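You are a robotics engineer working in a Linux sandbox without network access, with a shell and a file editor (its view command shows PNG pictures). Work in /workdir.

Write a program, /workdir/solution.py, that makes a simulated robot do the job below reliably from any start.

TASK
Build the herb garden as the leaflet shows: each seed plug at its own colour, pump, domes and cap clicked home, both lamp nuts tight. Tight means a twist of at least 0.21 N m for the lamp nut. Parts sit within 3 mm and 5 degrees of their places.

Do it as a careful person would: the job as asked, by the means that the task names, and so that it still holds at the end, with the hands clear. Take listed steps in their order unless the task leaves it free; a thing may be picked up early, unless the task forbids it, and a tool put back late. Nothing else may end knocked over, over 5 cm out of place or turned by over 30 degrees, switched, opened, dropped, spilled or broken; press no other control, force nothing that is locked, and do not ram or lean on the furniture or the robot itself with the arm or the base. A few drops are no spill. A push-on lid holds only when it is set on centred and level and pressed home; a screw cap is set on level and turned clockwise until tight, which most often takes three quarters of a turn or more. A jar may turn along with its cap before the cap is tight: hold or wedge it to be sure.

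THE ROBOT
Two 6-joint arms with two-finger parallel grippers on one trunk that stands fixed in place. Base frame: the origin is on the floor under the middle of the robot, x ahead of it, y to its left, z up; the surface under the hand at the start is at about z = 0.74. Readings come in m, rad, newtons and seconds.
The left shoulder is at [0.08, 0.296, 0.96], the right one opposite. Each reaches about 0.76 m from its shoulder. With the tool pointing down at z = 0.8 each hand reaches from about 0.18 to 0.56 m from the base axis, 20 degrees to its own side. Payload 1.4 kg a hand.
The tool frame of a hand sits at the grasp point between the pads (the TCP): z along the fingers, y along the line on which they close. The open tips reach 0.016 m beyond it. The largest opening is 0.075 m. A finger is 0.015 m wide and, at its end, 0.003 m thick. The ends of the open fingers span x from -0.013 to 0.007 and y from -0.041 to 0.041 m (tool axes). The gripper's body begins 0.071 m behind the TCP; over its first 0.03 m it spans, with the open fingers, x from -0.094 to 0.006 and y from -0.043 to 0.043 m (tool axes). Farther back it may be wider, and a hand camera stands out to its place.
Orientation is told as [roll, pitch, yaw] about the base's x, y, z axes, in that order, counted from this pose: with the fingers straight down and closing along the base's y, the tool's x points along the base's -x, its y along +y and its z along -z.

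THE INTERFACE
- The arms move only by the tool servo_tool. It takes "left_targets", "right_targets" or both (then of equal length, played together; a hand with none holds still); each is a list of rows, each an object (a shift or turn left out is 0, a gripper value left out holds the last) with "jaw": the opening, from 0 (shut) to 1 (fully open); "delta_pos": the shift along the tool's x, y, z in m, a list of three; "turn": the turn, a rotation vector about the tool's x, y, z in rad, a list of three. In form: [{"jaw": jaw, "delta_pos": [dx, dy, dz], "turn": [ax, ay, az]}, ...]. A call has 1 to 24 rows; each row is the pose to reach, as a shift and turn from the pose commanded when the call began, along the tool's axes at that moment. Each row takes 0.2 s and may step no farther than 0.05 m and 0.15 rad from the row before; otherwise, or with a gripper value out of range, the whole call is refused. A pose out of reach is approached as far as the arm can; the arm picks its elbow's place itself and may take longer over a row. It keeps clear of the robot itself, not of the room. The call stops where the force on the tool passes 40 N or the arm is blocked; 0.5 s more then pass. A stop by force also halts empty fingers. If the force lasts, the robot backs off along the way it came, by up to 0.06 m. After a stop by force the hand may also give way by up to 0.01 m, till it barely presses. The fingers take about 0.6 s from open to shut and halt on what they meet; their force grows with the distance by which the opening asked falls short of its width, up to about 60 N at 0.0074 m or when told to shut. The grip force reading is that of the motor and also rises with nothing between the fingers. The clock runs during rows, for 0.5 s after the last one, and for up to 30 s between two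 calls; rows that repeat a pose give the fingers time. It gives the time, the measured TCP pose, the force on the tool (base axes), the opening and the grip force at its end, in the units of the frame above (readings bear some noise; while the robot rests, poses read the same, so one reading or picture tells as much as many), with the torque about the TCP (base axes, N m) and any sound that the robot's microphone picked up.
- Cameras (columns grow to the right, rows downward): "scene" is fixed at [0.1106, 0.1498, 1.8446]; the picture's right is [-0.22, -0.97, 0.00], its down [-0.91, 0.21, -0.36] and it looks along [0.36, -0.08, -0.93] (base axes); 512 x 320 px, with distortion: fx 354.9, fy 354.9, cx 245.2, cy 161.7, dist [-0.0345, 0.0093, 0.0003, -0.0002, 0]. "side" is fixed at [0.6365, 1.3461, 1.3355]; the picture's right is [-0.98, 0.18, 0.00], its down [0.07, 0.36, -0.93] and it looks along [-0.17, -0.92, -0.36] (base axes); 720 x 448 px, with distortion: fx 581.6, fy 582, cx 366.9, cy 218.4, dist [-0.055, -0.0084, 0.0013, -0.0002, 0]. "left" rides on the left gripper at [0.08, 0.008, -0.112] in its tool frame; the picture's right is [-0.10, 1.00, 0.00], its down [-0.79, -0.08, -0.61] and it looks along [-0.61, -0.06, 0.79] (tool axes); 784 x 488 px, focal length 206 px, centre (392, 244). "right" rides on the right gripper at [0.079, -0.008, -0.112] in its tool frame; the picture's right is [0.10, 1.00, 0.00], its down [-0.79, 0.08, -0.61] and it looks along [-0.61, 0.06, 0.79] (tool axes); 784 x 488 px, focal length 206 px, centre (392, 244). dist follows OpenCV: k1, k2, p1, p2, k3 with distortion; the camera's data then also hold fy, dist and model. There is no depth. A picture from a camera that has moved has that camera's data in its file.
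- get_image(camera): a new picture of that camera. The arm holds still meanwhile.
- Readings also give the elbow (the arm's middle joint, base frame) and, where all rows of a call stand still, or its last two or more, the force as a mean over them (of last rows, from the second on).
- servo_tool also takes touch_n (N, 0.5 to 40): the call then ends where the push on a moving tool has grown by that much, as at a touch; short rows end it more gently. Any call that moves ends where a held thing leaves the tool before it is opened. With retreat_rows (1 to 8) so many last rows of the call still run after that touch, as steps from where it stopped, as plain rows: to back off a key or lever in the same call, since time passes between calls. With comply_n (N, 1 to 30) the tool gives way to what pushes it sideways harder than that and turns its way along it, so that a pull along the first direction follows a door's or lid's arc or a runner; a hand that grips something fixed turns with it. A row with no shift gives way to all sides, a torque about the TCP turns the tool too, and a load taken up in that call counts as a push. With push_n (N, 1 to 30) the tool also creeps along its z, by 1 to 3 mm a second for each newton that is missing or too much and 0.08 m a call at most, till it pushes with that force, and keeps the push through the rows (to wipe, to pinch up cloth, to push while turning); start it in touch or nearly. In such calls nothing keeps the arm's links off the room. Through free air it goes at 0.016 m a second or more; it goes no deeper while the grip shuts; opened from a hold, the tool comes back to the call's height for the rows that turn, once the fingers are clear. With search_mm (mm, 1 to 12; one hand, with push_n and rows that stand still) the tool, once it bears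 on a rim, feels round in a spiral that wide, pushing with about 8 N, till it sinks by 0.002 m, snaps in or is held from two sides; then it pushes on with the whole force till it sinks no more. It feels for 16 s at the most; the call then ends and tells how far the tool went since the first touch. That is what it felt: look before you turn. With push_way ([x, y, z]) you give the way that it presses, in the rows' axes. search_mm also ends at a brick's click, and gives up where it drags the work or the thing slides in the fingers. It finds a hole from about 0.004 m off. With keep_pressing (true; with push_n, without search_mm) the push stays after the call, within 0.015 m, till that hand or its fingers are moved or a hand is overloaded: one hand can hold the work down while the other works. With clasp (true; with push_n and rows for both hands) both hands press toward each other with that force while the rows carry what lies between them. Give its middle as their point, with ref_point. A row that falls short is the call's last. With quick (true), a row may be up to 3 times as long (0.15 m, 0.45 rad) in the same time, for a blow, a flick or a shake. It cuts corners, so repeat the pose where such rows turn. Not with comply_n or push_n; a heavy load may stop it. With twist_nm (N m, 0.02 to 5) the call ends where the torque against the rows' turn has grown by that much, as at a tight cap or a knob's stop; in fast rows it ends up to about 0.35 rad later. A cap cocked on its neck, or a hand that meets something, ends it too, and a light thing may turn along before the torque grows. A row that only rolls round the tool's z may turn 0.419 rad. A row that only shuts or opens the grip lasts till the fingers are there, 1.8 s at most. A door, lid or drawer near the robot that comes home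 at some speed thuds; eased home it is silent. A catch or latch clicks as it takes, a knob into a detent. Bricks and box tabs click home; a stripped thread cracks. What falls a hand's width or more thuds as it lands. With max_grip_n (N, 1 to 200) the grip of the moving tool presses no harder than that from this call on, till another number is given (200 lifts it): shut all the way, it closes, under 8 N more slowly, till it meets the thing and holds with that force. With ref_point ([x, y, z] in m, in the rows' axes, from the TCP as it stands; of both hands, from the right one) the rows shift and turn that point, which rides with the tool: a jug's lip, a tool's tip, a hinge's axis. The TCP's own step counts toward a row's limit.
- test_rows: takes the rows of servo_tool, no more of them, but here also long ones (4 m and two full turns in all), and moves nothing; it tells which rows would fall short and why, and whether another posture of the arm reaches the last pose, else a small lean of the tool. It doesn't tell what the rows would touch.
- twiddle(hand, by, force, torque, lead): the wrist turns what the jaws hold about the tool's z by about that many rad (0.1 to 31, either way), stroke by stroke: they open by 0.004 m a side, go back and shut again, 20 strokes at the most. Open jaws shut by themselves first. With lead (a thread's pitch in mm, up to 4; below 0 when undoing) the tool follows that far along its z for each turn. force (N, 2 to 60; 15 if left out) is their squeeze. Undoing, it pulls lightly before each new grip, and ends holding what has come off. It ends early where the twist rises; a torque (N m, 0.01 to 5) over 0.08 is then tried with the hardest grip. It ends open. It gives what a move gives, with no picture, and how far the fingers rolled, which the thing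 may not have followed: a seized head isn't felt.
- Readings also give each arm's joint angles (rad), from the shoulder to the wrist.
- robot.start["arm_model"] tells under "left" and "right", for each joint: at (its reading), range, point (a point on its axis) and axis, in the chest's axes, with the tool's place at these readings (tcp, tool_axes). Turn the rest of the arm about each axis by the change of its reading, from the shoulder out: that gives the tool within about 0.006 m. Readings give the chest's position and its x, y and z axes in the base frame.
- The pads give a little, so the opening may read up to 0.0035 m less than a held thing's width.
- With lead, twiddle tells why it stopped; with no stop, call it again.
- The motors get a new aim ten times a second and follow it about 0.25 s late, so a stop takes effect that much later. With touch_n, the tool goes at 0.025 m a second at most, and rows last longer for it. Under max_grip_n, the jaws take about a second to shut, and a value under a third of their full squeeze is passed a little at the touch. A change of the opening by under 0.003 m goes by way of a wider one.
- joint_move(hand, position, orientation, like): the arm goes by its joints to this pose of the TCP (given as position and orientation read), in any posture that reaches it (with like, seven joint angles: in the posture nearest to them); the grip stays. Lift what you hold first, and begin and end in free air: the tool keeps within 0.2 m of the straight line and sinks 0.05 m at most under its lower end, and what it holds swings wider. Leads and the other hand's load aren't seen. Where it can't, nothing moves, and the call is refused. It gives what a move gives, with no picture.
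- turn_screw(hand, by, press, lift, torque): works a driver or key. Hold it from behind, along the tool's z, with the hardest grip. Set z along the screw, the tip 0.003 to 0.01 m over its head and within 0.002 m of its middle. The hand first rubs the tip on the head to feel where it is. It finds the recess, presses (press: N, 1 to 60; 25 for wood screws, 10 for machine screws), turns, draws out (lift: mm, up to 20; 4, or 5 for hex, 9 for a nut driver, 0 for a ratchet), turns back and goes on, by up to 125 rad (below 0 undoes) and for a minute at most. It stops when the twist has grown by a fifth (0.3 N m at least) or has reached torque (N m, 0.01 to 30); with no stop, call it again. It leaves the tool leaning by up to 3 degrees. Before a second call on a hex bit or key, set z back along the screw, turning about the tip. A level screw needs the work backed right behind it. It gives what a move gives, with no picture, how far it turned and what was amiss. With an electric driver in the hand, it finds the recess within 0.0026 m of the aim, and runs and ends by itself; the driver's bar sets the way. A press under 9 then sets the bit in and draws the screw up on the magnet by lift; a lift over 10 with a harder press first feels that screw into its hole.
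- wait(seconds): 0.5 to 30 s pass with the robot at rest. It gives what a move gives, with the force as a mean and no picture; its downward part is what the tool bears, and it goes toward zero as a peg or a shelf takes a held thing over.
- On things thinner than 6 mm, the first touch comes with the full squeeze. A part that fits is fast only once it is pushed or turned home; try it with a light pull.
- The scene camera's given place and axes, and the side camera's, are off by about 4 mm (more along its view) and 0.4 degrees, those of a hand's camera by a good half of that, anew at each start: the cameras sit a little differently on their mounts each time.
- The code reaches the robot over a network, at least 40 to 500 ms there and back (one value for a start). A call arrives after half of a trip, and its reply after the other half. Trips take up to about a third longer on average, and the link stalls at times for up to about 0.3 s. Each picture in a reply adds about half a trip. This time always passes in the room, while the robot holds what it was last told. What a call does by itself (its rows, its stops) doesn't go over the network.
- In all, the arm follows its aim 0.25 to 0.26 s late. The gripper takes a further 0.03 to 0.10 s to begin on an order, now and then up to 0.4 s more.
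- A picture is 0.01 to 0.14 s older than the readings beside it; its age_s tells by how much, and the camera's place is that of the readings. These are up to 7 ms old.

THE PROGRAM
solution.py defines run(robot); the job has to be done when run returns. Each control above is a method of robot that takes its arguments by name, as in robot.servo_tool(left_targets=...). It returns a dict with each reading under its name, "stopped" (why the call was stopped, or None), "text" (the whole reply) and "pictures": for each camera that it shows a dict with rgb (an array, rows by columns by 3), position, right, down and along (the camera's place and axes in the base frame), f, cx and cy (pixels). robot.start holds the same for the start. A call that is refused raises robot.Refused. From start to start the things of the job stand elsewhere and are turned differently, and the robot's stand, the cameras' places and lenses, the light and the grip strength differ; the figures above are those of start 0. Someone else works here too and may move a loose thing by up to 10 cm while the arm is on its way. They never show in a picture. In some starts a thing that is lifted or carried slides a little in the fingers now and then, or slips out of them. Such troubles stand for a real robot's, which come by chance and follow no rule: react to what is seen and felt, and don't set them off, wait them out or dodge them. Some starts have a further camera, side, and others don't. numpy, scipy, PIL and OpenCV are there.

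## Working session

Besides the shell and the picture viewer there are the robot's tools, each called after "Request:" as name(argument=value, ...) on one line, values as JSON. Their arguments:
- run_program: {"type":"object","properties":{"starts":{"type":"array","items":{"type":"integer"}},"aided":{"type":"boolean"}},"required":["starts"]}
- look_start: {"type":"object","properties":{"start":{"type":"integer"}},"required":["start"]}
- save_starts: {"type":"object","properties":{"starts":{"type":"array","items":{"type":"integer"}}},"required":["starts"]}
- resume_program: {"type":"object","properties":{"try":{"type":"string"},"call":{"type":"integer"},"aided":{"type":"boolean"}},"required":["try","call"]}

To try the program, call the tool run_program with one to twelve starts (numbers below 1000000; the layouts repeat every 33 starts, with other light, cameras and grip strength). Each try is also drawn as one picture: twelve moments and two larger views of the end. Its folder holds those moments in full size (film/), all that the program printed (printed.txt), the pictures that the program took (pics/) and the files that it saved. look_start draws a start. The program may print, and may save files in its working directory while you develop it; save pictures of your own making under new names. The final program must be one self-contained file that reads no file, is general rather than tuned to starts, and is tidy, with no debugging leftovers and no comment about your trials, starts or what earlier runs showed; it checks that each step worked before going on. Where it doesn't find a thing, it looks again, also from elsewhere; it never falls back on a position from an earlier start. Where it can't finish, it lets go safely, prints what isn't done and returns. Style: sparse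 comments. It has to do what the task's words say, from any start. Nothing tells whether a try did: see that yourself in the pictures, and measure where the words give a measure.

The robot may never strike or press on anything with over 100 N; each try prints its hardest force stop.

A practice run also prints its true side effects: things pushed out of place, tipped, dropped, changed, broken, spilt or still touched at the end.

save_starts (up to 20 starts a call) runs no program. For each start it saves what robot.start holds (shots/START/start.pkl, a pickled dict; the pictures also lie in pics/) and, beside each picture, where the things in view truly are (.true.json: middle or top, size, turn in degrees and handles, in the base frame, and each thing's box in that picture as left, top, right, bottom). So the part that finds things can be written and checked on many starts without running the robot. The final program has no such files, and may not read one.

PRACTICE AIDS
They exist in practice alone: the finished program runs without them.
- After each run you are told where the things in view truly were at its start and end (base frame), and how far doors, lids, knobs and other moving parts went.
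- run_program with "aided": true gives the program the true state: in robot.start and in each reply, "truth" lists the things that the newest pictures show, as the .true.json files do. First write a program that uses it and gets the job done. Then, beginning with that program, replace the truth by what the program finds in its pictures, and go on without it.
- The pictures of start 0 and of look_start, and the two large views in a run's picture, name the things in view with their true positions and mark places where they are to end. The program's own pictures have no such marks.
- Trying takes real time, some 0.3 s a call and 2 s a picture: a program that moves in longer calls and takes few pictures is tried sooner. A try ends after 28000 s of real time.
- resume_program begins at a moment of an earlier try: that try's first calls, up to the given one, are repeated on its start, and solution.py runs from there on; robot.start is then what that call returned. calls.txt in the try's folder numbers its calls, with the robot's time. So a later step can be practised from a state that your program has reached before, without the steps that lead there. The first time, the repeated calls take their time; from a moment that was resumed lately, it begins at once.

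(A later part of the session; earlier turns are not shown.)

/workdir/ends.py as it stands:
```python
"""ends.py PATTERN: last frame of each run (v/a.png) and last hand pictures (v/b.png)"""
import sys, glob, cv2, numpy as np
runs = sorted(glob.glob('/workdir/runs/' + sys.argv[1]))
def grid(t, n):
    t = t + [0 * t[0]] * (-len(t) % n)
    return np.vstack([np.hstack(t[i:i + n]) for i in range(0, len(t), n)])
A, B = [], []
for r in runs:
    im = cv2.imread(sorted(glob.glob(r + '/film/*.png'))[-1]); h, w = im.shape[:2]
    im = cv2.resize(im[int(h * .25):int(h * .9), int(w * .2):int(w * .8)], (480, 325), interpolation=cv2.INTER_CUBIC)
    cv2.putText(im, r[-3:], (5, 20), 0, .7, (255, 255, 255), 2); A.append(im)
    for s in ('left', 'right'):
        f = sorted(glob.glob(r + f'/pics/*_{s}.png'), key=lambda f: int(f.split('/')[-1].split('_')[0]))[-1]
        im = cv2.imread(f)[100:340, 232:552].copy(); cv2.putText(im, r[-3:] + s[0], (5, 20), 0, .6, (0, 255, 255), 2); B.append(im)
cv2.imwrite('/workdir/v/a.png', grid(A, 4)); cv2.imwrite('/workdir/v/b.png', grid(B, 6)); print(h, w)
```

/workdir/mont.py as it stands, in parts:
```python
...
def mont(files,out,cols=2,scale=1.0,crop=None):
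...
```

Request:
run_program(starts=[406,407,408,409,410,411,412,413,414,415,416,417])

```text
start 406: the program ran to its end; ended at 1320 s after 849 calls; force stops 0; side effects: none; picture: runs/052_start406/film.png
truly, at the start (base frame, m): garden tank middle [0.547, 0.045, 0.775], turned -86.0 degrees; pod deck middle [0.52, 0.337, 0.751], turned -8.0 degrees; pod basket middle [0.578, 0.532, 0.764], turned -51.0 degrees; basil seed plug middle [0.478, -0.178, 0.77], turned 129.0 degrees; pod basket middle [0.38, 0.51, 0.764], turned -70.0 degrees; thyme seed plug middle [0.545, -0.231, 0.776], turned -88.0 degrees; pod basket middle [0.498, 0.464, 0.764], turned 171.0 degrees; dill seed plug middle [0.674, -0.088, 0.77], turned 8.0 degrees; pod basket middle [0.734, 0.425, 0.764], turned -160.0 degrees; chive seed plug middle [0.379, -0.24, 0.776], turned 63.0 degrees; lamp bar middle [0.358, 0.02, 0.748], turned 90.0 degrees; lamp post middle [0.431, -0.413, 0.835], turned -97.0 degrees; lamp post middle [0.514, -0.424, 0.835], turned -97.0 degrees; water pump middle [0.429, 0.163, 0.758], turned -67.0 degrees; pod dome middle [0.405, -0.331, 0.758], turned -105.0 degrees; pod dome middle [0.489, -0.34, 0.758], turned 84.0 degrees
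truly, at the end (base frame, m): garden tank middle [0.478, 0.003, 0.775], turned -91.0 degrees; pod deck middle [0.477, 0.002, 0.813], turned -91.0 degrees; pod basket middle [0.474, -0.117, 0.795], turned -121.0 degrees; basil seed plug middle [0.477, 0.12, 0.805], turned 169.0 degrees; pod basket middle [0.476, -0.056, 0.795], turned -141.0 degrees; thyme seed plug middle [0.476, 0.06, 0.805], turned -48.0 degrees; pod basket middle [0.478, 0.12, 0.795], turned 125.0 degrees; dill seed plug middle [0.475, -0.057, 0.805], turned -20.0 degrees; pod basket middle [0.477, 0.06, 0.795], turned 149.0 degrees; chive seed plug middle [0.474, -0.117, 0.805], turned 73.0 degrees; lamp bar middle [0.478, 0.002, 0.938], turned 89.0 degrees; lamp post middle [0.48, 0.168, 0.868], turned -3.0 degrees; lamp post middle [0.475, -0.163, 0.868], turned -93.0 degrees; water pump middle [0.478, 0.003, 0.766], turned -91.0 degrees; pod dome middle [0.477, 0.06, 0.829], turned -63.0 degrees; pod dome middle [0.476, -0.056, 0.829], turned 103.0 degrees

start 407: the program ran to its end; ended at 1510 s after 836 calls; force stops 0; side effects: none; picture: runs/052_start407/film.png
truly, at the start (base frame, m): garden tank middle [0.527, -0.047, 0.775], turned -90.0 degrees; pod deck middle [0.415, 0.239, 0.751], turned 0.0 degrees; pod basket middle [0.452, 0.447, 0.764], turned 75.0 degrees; basil seed plug middle [0.406, -0.267, 0.77], turned -19.0 degrees; pod basket middle [0.388, 0.438, 0.764], turned -91.0 degrees; thyme seed plug middle [0.501, -0.369, 0.77], turned 123.0 degrees; pod basket middle [0.696, 0.248, 0.764], turned 90.0 degrees; dill seed plug middle [0.577, -0.283, 0.77], turned 72.0 degrees; pod basket middle [0.31, 0.389, 0.764], turned 118.0 degrees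; chive seed plug middle [0.36, -0.325, 0.776], turned -90.0 degrees; lamp bar middle [0.323, -0.043, 0.748], turned -95.0 degrees; lamp post middle [0.386, -0.494, 0.835], turned -101.0 degrees; lamp post middle [0.469, -0.51, 0.835], turned -101.0 degrees; water pump middle [0.414, 0.085, 0.758], turned -90.0 degrees; pod dome middle [0.311, -0.402, 0.758], turned -150.0 degrees; pod dome middle [0.395, -0.418, 0.758], turned -83.0 degrees
truly, at the end (base frame, m): garden tank middle [0.469, -0.017, 0.775], turned -90.0 degrees; pod deck middle [0.468, -0.018, 0.813], turned -90.0 degrees; pod basket middle [0.468, -0.136, 0.795], turned 17.0 degrees; basil seed plug middle [0.467, 0.101, 0.805], turned 20.0 degrees; pod basket middle [0.467, -0.076, 0.795], turned -153.0 degrees; thyme seed plug middle [0.466, 0.041, 0.805], turned 172.0 degrees; pod basket middle [0.466, 0.101, 0.795], turned 59.0 degrees; dill seed plug middle [0.467, -0.076, 0.805], turned 100.0 degrees; pod basket middle [0.466, 0.041, 0.795], turned 52.0 degrees; chive seed plug middle [0.467, -0.136, 0.805], turned -70.0 degrees; lamp bar middle [0.47, -0.016, 0.938], turned -90.0 degrees; lamp post middle [0.468, 0.149, 0.867], turned -2.0 degrees; lamp post middle [0.47, -0.184, 0.868], turned -93.0 degrees; water pump middle [0.469, -0.017, 0.766], turned -90.0 degrees; pod dome middle [0.468, -0.136, 0.829], turned -40.0 degrees; pod dome middle [0.466, 0.041, 0.829], turned -22.0 degrees

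start 408: the program ran to its end; ended at 1166 s after 728 calls; force stops 0; side effects: none; picture: runs/052_start408/film.png
truly, at the start (base frame, m): garden tank middle [0.495, -0.042, 0.775], turned -96.0 degrees; pod deck middle [0.395, 0.215, 0.751], turned 0.0 degrees; pod basket middle [0.292, 0.352, 0.764], turned -73.0 degrees; basil seed plug middle [0.38, -0.192, 0.77], turned 111.0 degrees; pod basket middle [0.635, 0.376, 0.764], turned 66.0 degrees; thyme seed plug middle [0.482, -0.274, 0.77], turned 16.0 degrees; pod basket middle [0.642, 0.294, 0.764], turned -47.0 degrees; dill seed plug middle [0.626, -0.313, 0.77], turned -34.0 degrees; pod basket middle [0.541, 0.357, 0.764], turned 35.0 degrees; chive seed plug middle [0.325, -0.229, 0.77], turned 108.0 degrees; lamp bar middle [0.244, -0.084, 0.748], turned -93.0 degrees; lamp post middle [0.414, -0.51, 0.835], turned -111.0 degrees; lamp post middle [0.492, -0.54, 0.835], turned -111.0 degrees; water pump middle [0.369, 0.062, 0.758], turned -7.0 degrees; pod dome middle [0.274, -0.396, 0.758], turned -134.0 degrees; pod dome middle [0.343, -0.398, 0.758], turned -101.0 degrees
truly, at the end (base frame, m): garden tank middle [0.424, -0.039, 0.775], turned -84.0 degrees; pod deck middle [0.423, -0.038, 0.813], turned -84.0 degrees; pod basket middle [0.409, 0.08, 0.795], turned -127.0 degrees; basil seed plug middle [0.409, 0.079, 0.805], turned 139.0 degrees; pod basket middle [0.435, -0.156, 0.795], turned 0.0 degrees; thyme seed plug middle [0.416, 0.019, 0.805], turned 52.0 degrees; pod basket middle [0.416, 0.019, 0.795], turned -80.0 degrees; dill seed plug middle [0.428, -0.097, 0.805], turned -6.0 degrees; pod basket middle [0.429, -0.097, 0.795], turned -4.0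 degrees; chive seed plug middle [0.434, -0.156, 0.805], turned 115.0 degrees; lamp bar middle [0.424, -0.039, 0.938], turned -84.0 degrees; lamp post middle [0.406, 0.126, 0.867], turned 3.0 degrees; lamp post middle [0.442, -0.204, 0.867], turned -87.0 degrees; water pump middle [0.424, -0.039, 0.766], turned -84.0 degrees; pod dome middle [0.435, -0.156, 0.829], turned -88.0 degrees; pod dome middle [0.429, -0.097, 0.829], turned -54.0 degrees

start 409: the program ran to its end; ended at 1845 s after 961 calls; force stops 0; side effects: none; picture: runs/052_start409/film.png
truly, at the start (base frame, m): garden tank middle [0.543, -0.027, 0.775], turned -87.0 degrees; pod deck middle [0.398, 0.247, 0.751], turned 6.0 degrees; pod basket middle [0.509, 0.377, 0.764], turned 5.0 degrees; basil seed plug middle [0.365, -0.147, 0.77], turned -100.0 degrees; pod basket middle [0.438, 0.512, 0.764], turned -123.0 degrees; thyme seed plug middle [0.48, -0.275, 0.776], turned -90.0 degrees; pod basket middle [0.688, 0.423, 0.764], turned -125.0 degrees; dill seed plug middle [0.596, -0.232, 0.771], turned -155.0 degrees; pod basket middle [0.425, 0.414, 0.764], turned -126.0 degrees; chive seed plug middle [0.36, -0.275, 0.776], turned -90.0 degrees; lamp bar middle [0.303, -0.04, 0.748], turned -91.0 degrees; lamp post middle [0.389, -0.483, 0.835], turned -86.0 degrees; lamp post middle [0.473, -0.477, 0.835], turned -86.0 degrees; water pump middle [0.409, 0.078, 0.758], turned 95.0 degrees; pod dome middle [0.305, -0.446, 0.758], turned 105.0 degrees; pod dome middle [0.402, -0.349, 0.758], turned -164.0 degrees
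truly, at the end (base frame, m): garden tank middle [0.427, -0.007, 0.775], turned -91.0 degrees; pod deck middle [0.426, -0.007, 0.813], turned -91.0 degrees; pod basket middle [0.427, 0.111, 0.795], turned -54.0 degrees; basil seed plug middle [0.426, 0.111, 0.805], turned -50.0 degrees; pod basket middle [0.423, -0.126, 0.795], turned 164.0 degrees; thyme seed plug middle [0.426, 0.05, 0.805], turned -61.0 degrees; pod basket middle [0.424, -0.066, 0.795], turned 171.0 degrees; dill seed plug middle [0.425, -0.065, 0.805], turned 104.0 degrees; pod basket middle [0.426, 0.05, 0.795], turned -173.0 degrees; chive seed plug middle [0.422, -0.125, 0.805], turned -83.0 degrees; lamp bar middle [0.425, -0.007, 0.938], turned -91.0 degrees; lamp post middle [0.423, -0.173, 0.868], turned -94.0 degrees; lamp post middle [0.43, 0.159, 0.868], turned -3.0 degrees; water pump middle [0.427, -0.007, 0.766], turned 89.0 degrees; pod dome middle [0.423, -0.126, 0.829], turned -106.0 degrees; pod dome middle [0.427, 0.111, 0.829], turned -45.0 degrees

start 410: the program ran to its end; ended at 1810 s after 905 calls; force stops 0; side effects: none; picture: runs/052_start410/film.png
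truly, at the start (base frame, m): garden tank middle [0.589, -0.007, 0.775], turned -94.0 degrees; pod deck middle [0.48, 0.266, 0.751], turned -3.0 degrees; pod basket middle [0.376, 0.388, 0.764], turned -103.0 degrees; basil seed plug middle [0.461, -0.271, 0.776], turned -92.0 degrees; pod basket middle [0.457, 0.152, 0.764], turned 71.0 degrees; thyme seed plug middle [0.521, -0.273, 0.776], turned -92.0 degrees; pod basket middle [0.613, 0.449, 0.764], turned -15.0 degrees; dill seed plug middle [0.716, -0.251, 0.77], turned -111.0 degrees; pod basket middle [0.535, 0.386, 0.764], turned -41.0 degrees; chive seed plug middle [0.401, -0.269, 0.776], turned -92.0 degrees; lamp bar middle [0.359, -0.04, 0.748], turned -92.0 degrees; lamp post middle [0.455, -0.492, 0.835], turned -72.0 degrees; lamp post middle [0.535, -0.465, 0.835], turned -72.0 degrees; water pump middle [0.457, 0.077, 0.758], turned 16.0 degrees; pod dome middle [0.39, -0.358, 0.758], turned -112.0 degrees; pod dome middle [0.492, -0.357, 0.758], turned -116.0 degrees
truly, at the end (base frame, m): garden tank middle [0.48, 0.004, 0.775], turned -90.0 degrees; pod deck middle [0.479, 0.005, 0.813], turned -90.0 degrees; pod basket middle [0.478, -0.054, 0.795], turned -154.0 degrees; basil seed plug middle [0.477, 0.122, 0.805], turned -53.0 degrees; pod basket middle [0.478, 0.122, 0.795], turned 28.0 degrees; thyme seed plug middle [0.478, 0.064, 0.805], turned -52.0 degrees; pod basket middle [0.478, -0.114, 0.795], turned -77.0 degrees; dill seed plug middle [0.477, -0.053, 0.805], turned -81.0 degrees; pod basket middle [0.479, 0.064, 0.795], turned -71.0 degrees; chive seed plug middle [0.477, -0.115, 0.805], turned -72.0 degrees; lamp bar middle [0.479, 0.005, 0.938], turned -90.0 degrees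; lamp post middle [0.48, -0.162, 0.867], turned -93.0 degrees; lamp post middle [0.48, 0.17, 0.867], turned -3.0 degrees; water pump middle [0.48, 0.004, 0.766], turned 90.0 degrees; pod dome middle [0.479, 0.064, 0.829], turned -21.0 degrees; pod dome middle [0.478, 0.122, 0.829], turned -11.0 degrees

start 411: the program ran to its end; ended at 1365 s after 859 calls; force stops 0; side effects: none; picture: runs/052_start411/film.png
truly, at the start (base frame, m): garden tank middle [0.56, 0.13, 0.775], turned -90.0 degrees; pod deck middle [0.528, 0.477, 0.751], turned -6.0 degrees; pod basket middle [0.448, 0.618, 0.764], turned -41.0 degrees; basil seed plug middle [0.469, -0.087, 0.77], turned 65.0 degrees; pod basket middle [0.318, 0.38, 0.764], turned 101.0 degrees; thyme seed plug middle [0.57, -0.084, 0.77], turned -83.0 degrees; pod basket middle [0.355, 0.611, 0.764], turned -149.0 degrees; dill seed plug middle [0.68, -0.055, 0.77], turned -162.0 degrees; pod basket middle [0.696, 0.269, 0.764], turned 180.0 degrees; chive seed plug middle [0.375, -0.07, 0.77], turned 120.0 degrees; lamp bar middle [0.354, 0.155, 0.748], turned 88.0 degrees; lamp post middle [0.488, -0.299, 0.835], turned -101.0 degrees; lamp post middle [0.57, -0.315, 0.835], turned -101.0 degrees; water pump middle [0.457, 0.356, 0.758], turned -67.0 degrees; pod dome middle [0.341, -0.216, 0.758], turned -91.0 degrees; pod dome middle [0.452, -0.225, 0.758], turned -99.0 degrees
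truly, at the end (base frame, m): garden tank middle [0.482, 0.093, 0.775], turned -94.0 degrees; pod deck middle [0.481, 0.095, 0.813], turned -94.0 degrees; pod basket middle [0.477, 0.036, 0.795], turned -113.0 degrees; basil seed plug middle [0.488, 0.213, 0.805], turned 85.0 degrees; pod basket middle [0.485, 0.153, 0.795], turned 66.0 degrees; pod basket middle [0.474, -0.024, 0.795], turned 127.0 degrees; dill seed plug middle [0.477, 0.037, 0.805], turned -163.0 degrees; pod basket middle [0.488, 0.212, 0.795], turned -164.0 degrees; chive seed plug middle [0.473, -0.024, 0.805], turned 136.0 degrees; lamp bar middle [0.482, 0.094, 0.938], turned 86.0 degrees; lamp post middle [0.493, 0.259, 0.867], turned -5.0 degrees; lamp post middle [0.472, -0.072, 0.867], turned -97.0 degrees; water pump middle [0.482, 0.093, 0.766], turned -93.0 degrees; pod dome middle [0.474, -0.024, 0.829], turned -64.0 degrees; pod dome middle [0.477, 0.036, 0.829], turned -53.0 degrees; pod dome middle [0.485, 0.153, 0.829], turned -28.0 degrees

start 412: the program ran to its end; ended at 1181 s after 759 calls; force stops 0; side effects: none; picture: runs/052_start412/film.png
truly, at the start (base frame, m): garden tank middle [0.56, 0.032, 0.775], turned -84.0 degrees; pod deck middle [0.443, 0.328, 0.751], turned 2.0 degrees; pod basket middle [0.312, 0.441, 0.764], turned 7.0 degrees; basil seed plug middle [0.44, -0.22, 0.776], turned -93.0 degrees; pod basket middle [0.731, 0.3, 0.764], turned -166.0 degrees; thyme seed plug middle [0.5, -0.223, 0.776], turned -93.0 degrees; pod basket middle [0.554, 0.44, 0.764], turned -125.0 degrees; dill seed plug middle [0.559, -0.226, 0.776], turned -93.0 degrees; pod basket middle [0.39, 0.47, 0.764], turned -14.0 degrees; chive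 seed plug middle [0.264, -0.243, 0.77], turned 97.0 degrees; lamp bar middle [0.293, 0.042, 0.748], turned -88.0 degrees; lamp post middle [0.518, -0.423, 0.835], turned -81.0 degrees; lamp post middle [0.601, -0.41, 0.835], turned -81.0 degrees; water pump middle [0.419, 0.148, 0.758], turned -88.0 degrees; pod dome middle [0.42, -0.441, 0.758], turned -132.0 degrees; pod dome middle [0.376, -0.316, 0.758], turned -60.0 degrees
truly, at the end (base frame, m): garden tank middle [0.423, 0.008, 0.775], turned -90.0 degrees; pod deck middle [0.422, 0.008, 0.813], turned -90.0 degrees; pod basket middle [0.422, 0.126, 0.795], turned -58.0 degrees; basil seed plug middle [0.422, 0.127, 0.805], turned -65.0 degrees; pod basket middle [0.423, 0.066, 0.795], turned 166.0 degrees; thyme seed plug middle [0.423, 0.066, 0.805], turned -54.0 degrees; pod basket middle [0.421, -0.051, 0.795], turned 173.0 degrees; dill seed plug middle [0.422, -0.05, 0.805], turned -63.0 degrees; pod basket middle [0.421, -0.11, 0.795], turned -91.0 degrees; chive seed plug middle [0.421, -0.11, 0.805], turned 108.0 degrees; lamp bar middle [0.423, 0.008, 0.938], turned -90.0 degrees; lamp post middle [0.423, 0.174, 0.868], turned -2.0 degrees; lamp post middle [0.422, -0.158, 0.868], turned -92.0 degrees; water pump middle [0.423, 0.008, 0.766], turned -90.0 degrees; pod dome middle [0.421, -0.11, 0.829], turned -22.0 degrees; pod dome middle [0.422, 0.126, 0.829], turned 19.0 degrees

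start 413: the program ran to its end; ended at 1847 s after 962 calls; force stops 0; side effects: none; picture: runs/052_start413/film.png
truly, at the start (base frame, m): garden tank middle [0.638, 0.0, 0.775], turned -91.0 degrees; pod deck middle [0.627, 0.32, 0.751], turned 7.0 degrees; pod basket middle [0.466, 0.159, 0.764], turned 84.0 degrees; basil seed plug middle [0.47, -0.275, 0.776], turned -90.0 degrees; pod basket middle [0.353, 0.445, 0.764], turned -67.0 degrees; thyme seed plug middle [0.53, -0.275, 0.776], turned -90.0 degrees; pod basket middle [0.415, 0.316, 0.764], turned 47.0 degrees; dill seed plug middle [0.731, -0.297, 0.77], turned -65.0 degrees; pod basket middle [0.499, 0.459, 0.764], turned -117.0 degrees; chive seed plug middle [0.377, -0.187, 0.77], turned 32.0 degrees; lamp bar middle [0.362, 0.038, 0.748], turned -82.0 degrees; lamp post middle [0.518, -0.455, 0.835], turned -86.0 degrees; lamp post middle [0.602, -0.449, 0.835], turned -86.0 degrees; water pump middle [0.445, 0.1, 0.758], turned -90.0 degrees; pod dome middle [0.372, -0.407, 0.758], turned 143.0 degrees; pod dome middle [0.485, -0.36, 0.758], turned -125.0 degrees
truly, at the end (base frame, m): garden tank middle [0.506, -0.037, 0.775], turned -88.0 degrees; pod deck middle [0.505, -0.036, 0.813], turned -88.0 degrees; pod basket middle [0.5, 0.082, 0.795], turned 62.0 degrees; basil seed plug middle [0.5, 0.082, 0.805], turned -47.0 degrees; pod basket middle [0.509, -0.155, 0.795], turned -150.0 degrees; thyme seed plug middle [0.503, 0.023, 0.805], turned -48.0 degrees; pod basket middle [0.502, 0.022, 0.795], turned 9.0 degrees; dill seed plug middle [0.509, -0.096, 0.805], turned -42.0 degrees; pod basket middle [0.508, -0.095, 0.795], turned -174.0 degrees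; chive seed plug middle [0.51, -0.155, 0.805], turned 26.0 degrees; lamp bar middle [0.505, -0.037, 0.938], turned -88.0 degrees; lamp post middle [0.499, 0.128, 0.867], turned -1.0 degrees; lamp post middle [0.513, -0.202, 0.868], turned -89.0 degrees; water pump middle [0.506, -0.037, 0.766], turned -88.0 degrees; pod dome middle [0.509, -0.155, 0.829], turned -143.0 degrees; pod dome middle [0.5, 0.082, 0.829], turned -48.0 degrees

start 414: the program ran to its end; ended at 1412 s after 829 calls; force stops 0; side effects: none; picture: runs/052_start414/film.png
truly, at the start (base frame, m): garden tank middle [0.51, 0.03, 0.775], turned -90.0 degrees; pod deck middle [0.475, 0.336, 0.751], turned -1.0 degrees; pod basket middle [0.278, 0.442, 0.764], turned -107.0 degrees; basil seed plug middle [0.388, -0.159, 0.77], turned -58.0 degrees; pod basket middle [0.589, 0.483, 0.764], turned 117.0 degrees; thyme seed plug middle [0.48, -0.225, 0.776], turned -90.0 degrees; pod basket middle [0.398, 0.452, 0.764], turned 156.0 degrees; dill seed plug middle [0.54, -0.225, 0.776], turned -90.0 degrees; pod basket middle [0.617, 0.073, 0.764], turned 140.0 degrees; chive seed plug middle [0.263, -0.2, 0.77], turned -58.0 degrees; lamp bar middle [0.319, 0.043, 0.748], turned -87.0 degrees; lamp post middle [0.412, -0.442, 0.835], turned -59.0 degrees; lamp post middle [0.484, -0.398, 0.835], turned -59.0 degrees; water pump middle [0.4, 0.211, 0.758], turned 64.0 degrees; pod dome middle [0.311, -0.306, 0.758], turned -34.0 degrees; pod dome middle [0.428, -0.296, 0.758], turned -86.0 degrees
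truly, at the end (base frame, m): garden tank middle [0.449, -0.004, 0.775], turned -90.0 degrees; pod deck middle [0.448, -0.003, 0.813], turned -90.0 degrees; pod basket middle [0.447, -0.062, 0.795], turned 133.0 degrees; basil seed plug middle [0.447, 0.115, 0.805], turned -25.0 degrees; pod basket middle [0.446, -0.122, 0.795], turned 59.0 degrees; thyme seed plug middle [0.447, 0.055, 0.805], turned -61.0 degrees; pod basket middle [0.447, 0.055, 0.795], turned 107.0 degrees; dill seed plug middle [0.446, -0.062, 0.805], turned -68.0 degrees; pod basket middle [0.447, 0.115, 0.795], turned 124.0 degrees; chive seed plug middle [0.446, -0.122, 0.805], turned -57.0 degrees; lamp bar middle [0.447, -0.005, 0.938], turned -90.0 degrees; lamp post middle [0.448, -0.171, 0.868], turned -2.0 degrees; lamp post middle [0.449, 0.162, 0.867], turned -3.0 degrees; water pump middle [0.449, -0.004, 0.766], turned 90.0 degrees; pod dome middle [0.447, -0.062, 0.829], turned 16.0 degrees; pod dome middle [0.447, 0.115, 0.829], turned -25.0 degrees

start 415: the program ran to its end; ended at 1338 s after 881 calls; force stops 0; side effects: none; picture: runs/052_start415/film.png
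truly, at the start (base frame, m): garden tank middle [0.564, 0.011, 0.775], turned -89.0 degrees; pod deck middle [0.481, 0.291, 0.751], turned 1.0 degrees; pod basket middle [0.647, 0.43, 0.764], turned 39.0 degrees; basil seed plug middle [0.394, -0.339, 0.77], turned -46.0 degrees; pod basket middle [0.508, 0.472, 0.764], turned -74.0 degrees; thyme seed plug middle [0.534, -0.276, 0.776], turned -90.0 degrees; pod basket middle [0.429, 0.475, 0.764], turned -99.0 degrees; dill seed plug middle [0.594, -0.276, 0.776], turned -90.0 degrees; pod basket middle [0.706, 0.052, 0.764], turned -133.0 degrees; chive seed plug middle [0.345, -0.336, 0.77], turned -131.0 degrees; lamp bar middle [0.344, -0.042, 0.748], turned -94.0 degrees; lamp post middle [0.521, -0.458, 0.835], turned -89.0 degrees; lamp post middle [0.605, -0.456, 0.835], turned -89.0 degrees; water pump middle [0.449, 0.112, 0.758], turned 5.0 degrees; pod dome middle [0.357, -0.421, 0.758], turned -39.0 degrees; pod dome middle [0.449, -0.344, 0.758], turned -87.0 degrees
truly, at the end (base frame, m): garden tank middle [0.476, 0.029, 0.775], turned -93.0 degrees; pod deck middle [0.475, 0.029, 0.813], turned -93.0 degrees; pod basket middle [0.478, 0.086, 0.795], turned -9.0 degrees; basil seed plug middle [0.481, 0.146, 0.805], turned 0.0 degrees; pod basket middle [0.472, -0.029, 0.795], turned -127.0 degrees; thyme seed plug middle [0.477, 0.086, 0.805], turned -43.0 degrees; pod basket middle [0.468, -0.09, 0.795], turned -169.0 degrees; dill seed plug middle [0.472, -0.028, 0.805], turned -64.0 degrees; pod basket middle [0.481, 0.147, 0.795], turned -136.0 degrees; chive seed plug middle [0.467, -0.09, 0.805], turned -103.0 degrees; lamp bar middle [0.476, 0.03, 0.938], turned -93.0 degrees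; lamp post middle [0.486, 0.195, 0.868], turned -6.0 degrees; lamp post middle [0.467, -0.136, 0.867], turned -96.0 degrees; water pump middle [0.476, 0.029, 0.766], turned 87.0 degrees; pod dome middle [0.468, -0.09, 0.829], turned 28.0 degrees; pod dome middle [0.478, 0.086, 0.829], turned -51.0 degrees

start 416: the program ran to its end; ended at 1262 s after 753 calls; force stops 0; side effects: none; picture: runs/052_start416/film.png
truly, at the start (base frame, m): garden tank middle [0.535, 0.004, 0.775], turned 89.0 degrees; pod deck middle [0.5, 0.282, 0.751], turned 6.0 degrees; pod basket middle [0.255, 0.542, 0.764], turned 5.0 degrees; basil seed plug middle [0.338, -0.235, 0.776], turned -88.0 degrees; pod basket middle [0.439, 0.439, 0.764], turned -105.0 degrees; thyme seed plug middle [0.366, -0.044, 0.77], turned -52.0 degrees; pod basket middle [0.464, 0.518, 0.764], turned 163.0 degrees; dill seed plug middle [0.602, -0.237, 0.77], turned -18.0 degrees; pod basket middle [0.257, 0.325, 0.764], turned 38.0 degrees; chive seed plug middle [0.265, -0.201, 0.77], turned 18.0 degrees; lamp bar middle [0.251, 0.033, 0.748], turned -91.0 degrees; lamp post middle [0.45, -0.398, 0.835], turned -122.0 degrees; lamp post middle [0.522, -0.442, 0.835], turned -122.0 degrees; water pump middle [0.348, 0.136, 0.758], turned 25.0 degrees; pod dome middle [0.333, -0.426, 0.758], turned 160.0 degrees; pod dome middle [0.347, -0.35, 0.758], turned 56.0 degrees
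truly, at the end (base frame, m): garden tank middle [0.412, 0.004, 0.775], turned 88.0 degrees; pod deck middle [0.411, 0.003, 0.813], turned 88.0 degrees; pod basket middle [0.413, 0.121, 0.795], turned -96.0 degrees; basil seed plug middle [0.405, -0.116, 0.805], turned -68.0 degrees; pod basket middle [0.409, -0.056, 0.795], turned -174.0 degrees; thyme seed plug middle [0.409, -0.057, 0.805], turned -82.0 degrees; pod basket middle [0.412, 0.06, 0.795], turned 103.0 degrees; dill seed plug middle [0.412, 0.059, 0.805], turned 18.0 degrees; pod basket middle [0.406, -0.116, 0.795], turned -85.0 degrees; chive seed plug middle [0.412, 0.121, 0.805], turned 75.0 degrees; lamp bar middle [0.411, 0.003, 0.938], turned -92.0 degrees; lamp post middle [0.406, -0.163, 0.868], turned -94.0 degrees; lamp post middle [0.416, 0.17, 0.868], turned -4.0 degrees; pod dome middle [0.413, 0.121, 0.829], turned -52.0 degrees; pod dome middle [0.409, -0.056, 0.829], turned 115.0 degrees; pod dome middle [0.406, -0.116, 0.829], turned -62.0 degrees

start 417: the program ran to its end; ended at 1428 s after 778 calls; force stops 0; side effects: none; picture: runs/052_start417/film.png
truly, at the start (base frame, m): garden tank middle [0.538, -0.018, 0.775], turned -100.0 degrees; pod deck middle [0.436, 0.263, 0.751], turned 0.0 degrees; pod basket middle [0.293, 0.404, 0.764], turned -65.0 degrees; basil seed plug middle [0.304, -0.333, 0.77], turned 102.0 degrees; pod basket middle [0.568, 0.461, 0.764], turned 97.0 degrees; thyme seed plug middle [0.633, -0.319, 0.77], turned 98.0 degrees; pod basket middle [0.45, 0.432, 0.764], turned 58.0 degrees; dill seed plug middle [0.6, -0.207, 0.752], turned -145.0 degrees; pod basket middle [0.638, 0.274, 0.764], turned 111.0 degrees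; chive seed plug middle [0.315, -0.283, 0.776], turned 32.0 degrees; lamp bar middle [0.315, -0.028, 0.748], turned -90.0 degrees; lamp post middle [0.415, -0.484, 0.835], turned -82.0 degrees; lamp post middle [0.499, -0.472, 0.835], turned -82.0 degrees; water pump middle [0.405, 0.168, 0.758], turned -113.0 degrees; pod dome middle [0.314, -0.46, 0.758], turned -158.0 degrees; pod dome middle [0.364, -0.392, 0.758], turned -52.0 degrees
truly, at the end (base frame, m): garden tank middle [0.441, 0.003, 0.775], turned -89.0 degrees; pod deck middle [0.44, 0.002, 0.813], turned -89.0 degrees; pod basket middle [0.441, -0.056, 0.795], turned -163.0 degrees; basil seed plug middle [0.438, 0.122, 0.805], turned -158.0 degrees; pod basket middle [0.442, -0.116, 0.795], turned 40.0 degrees; thyme seed plug middle [0.438, 0.061, 0.805], turned 148.0 degrees; pod basket middle [0.438, 0.061, 0.795], turned -3.0 degrees; dill seed plug middle [0.441, -0.055, 0.805], turned -144.0 degrees; pod basket middle [0.437, 0.121, 0.795], turned 85.0 degrees; chive seed plug middle [0.443, -0.116, 0.805], turned 52.0 degrees; lamp bar middle [0.442, 0.003, 0.938], turned -89.0 degrees; lamp post middle [0.445, -0.163, 0.868], turned -92.0 degrees; lamp post middle [0.437, 0.169, 0.867], turned -1.0 degrees; water pump middle [0.441, 0.003, 0.766], turned -88.0 degrees; pod dome middle [0.442, -0.116, 0.829], turned -26.0 degrees; pod dome middle [0.438, 0.061, 0.829], turned -27.0 degrees
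```

```bash
cd /workdir; for d in runs/052_*; do echo "$d printed: $(cat $d/printed.txt | tr '\n' ' ' | cut -c1-160) | joint_moves at: $(grep joint_move $d/calls.txt | cut -d' ' -f1 | tr '\n' ' ')"; done; timeout 100 python ends.py "052_*"; ls runs/052_start416/pics | head -5; ls runs/052_start416/pics | wc -l; ls runs/052_start416/film; cat mont.py | head -30
```

```text
runs/052_start406 printed:  | joint_moves at: 833 834 
runs/052_start407 printed:  | joint_moves at: 812 813 823 824 
runs/052_start408 printed:  | joint_moves at: 689 690 699 700 717 718 
runs/052_start409 printed:  | joint_moves at: 917 918 937 938 949 950 
runs/052_start410 printed:  | joint_moves at: 861 862 885 886 894 895 
runs/052_start411 printed:  | joint_moves at: 823 824 848 849 
runs/052_start412 printed:  | joint_moves at: 737 738 747 748 
runs/052_start413 printed:  | joint_moves at: 925 926 939 940 950 951 
runs/052_start414 printed:  | joint_moves at: 800 801 818 819 
runs/052_start415 printed:  | joint_moves at: 842 843 869 870 
runs/052_start416 printed:  | joint_moves at: 740 741 
runs/052_start417 printed:  | joint_moves at: 755 756 766 767 
400 640
000_left.json
000_left.png
000_right.json
000_right.png
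000_scene.json
472
00_0s.png
01_70s.png
02_110s.png
03_156s.png
04_219s.png
05_308s.png
06_429s.png
07_594s.png
08_818s.png
09_960s.png
10_1125s.png
11_1262s.png
import sys,cv2,numpy as np
def mont(files,out,cols=2,scale=1.0,crop=None):
    ims=[]
    for f in files:
        im=cv2.imread(f) if isinstance(f,str) else f
        if crop: im=im[crop[1]:crop[3],crop[0]:crop[2]]
        im=cv2.resize(im,None,fx=scale,fy=scale,interpolation=cv2.INTER_CUBIC if scale>1 else cv2.INTER_AREA)
        ims.append(im)
    h=max(i.shape[0] for i in ims);w=max(i.shape[1] for i in ims)
    rows=(len(ims)+cols-1)//cols
    M=np.zeros((rows*h,cols*w,3),np.uint8)
    for k,i in enumerate(ims):
        M[k//cols*h:k//cols*h+i.shape[0],k%cols*w:k%cols*w+i.shape[1]]=i
    cv2.imwrite(out,M)
```

View /workdir/v/a.png

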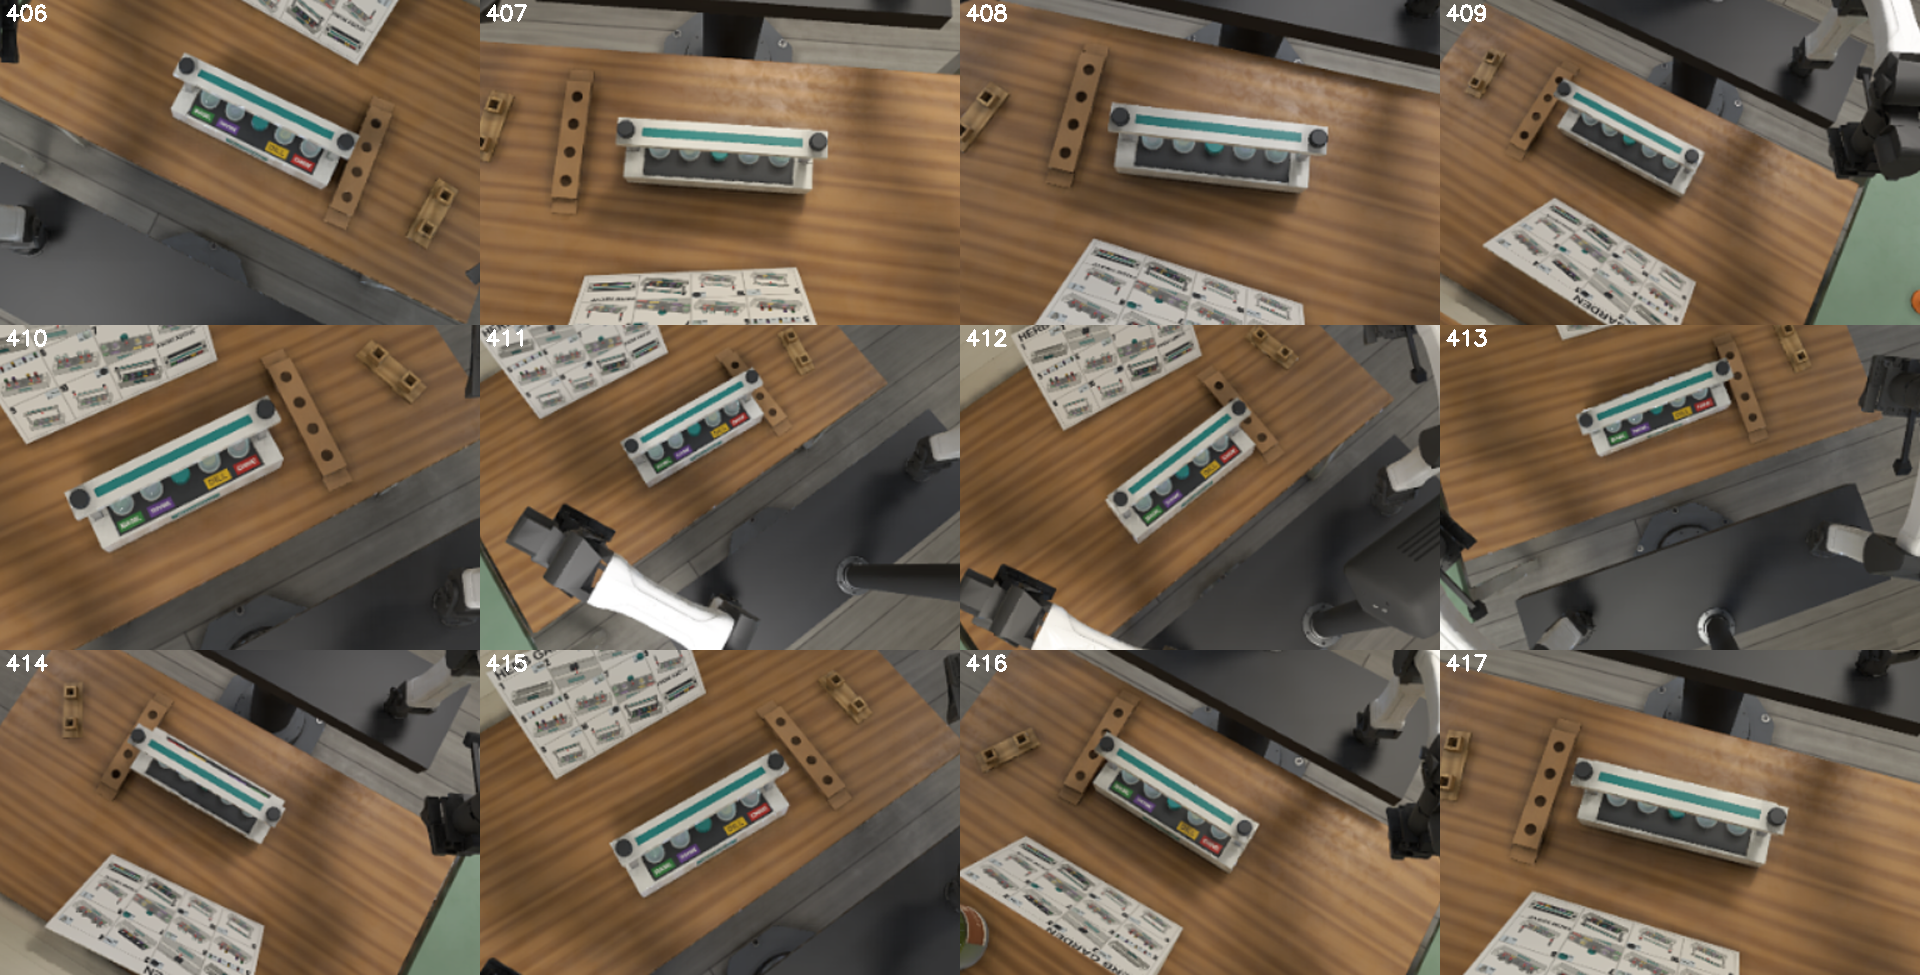

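View /workdir/v/b.png

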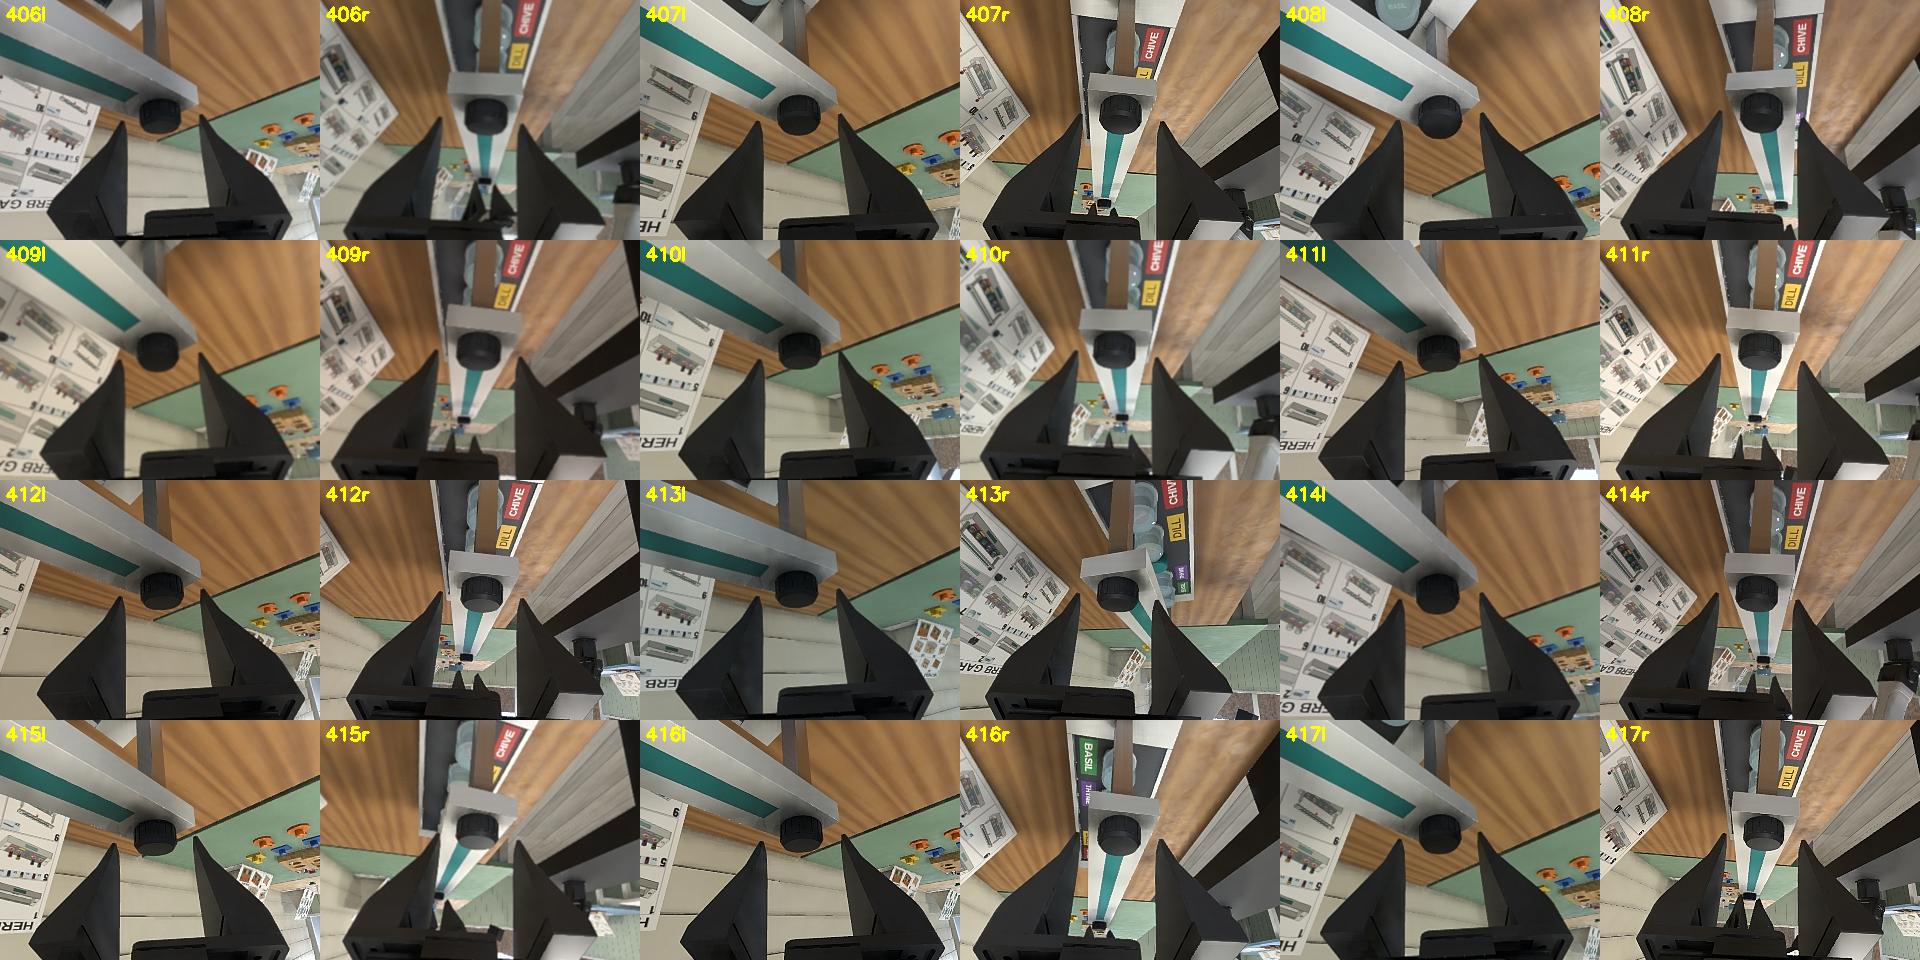

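```bash
cd /workdir && cat > t_.py <<'E'
import glob,cv2,os,sys
from mont import mont
def sheet(run,lo,hi,out):
    fs=[f for f in sorted(glob.glob(f'runs/{run}/pics/*.png')) if ('left' in f or 'right' in f)][lo:hi]
    ims=[]
    for f in fs:
        im=cv2.resize(cv2.imread(f)[40:400,182:602],(280,240),interpolation=cv2.INTER_AREA)
        cv2.putText(im,os.path.basename(f)[:5],(2,16),0,0.6,(0,255,255),2);ims.append(im)
    mont(ims,out,cols=6)
sheet('052_start416',24,48,'v/a.png');sheet('052_start411',66,102,'v/b.png')
E
timeout 60 python t_.py
```

```text
(no output)
```

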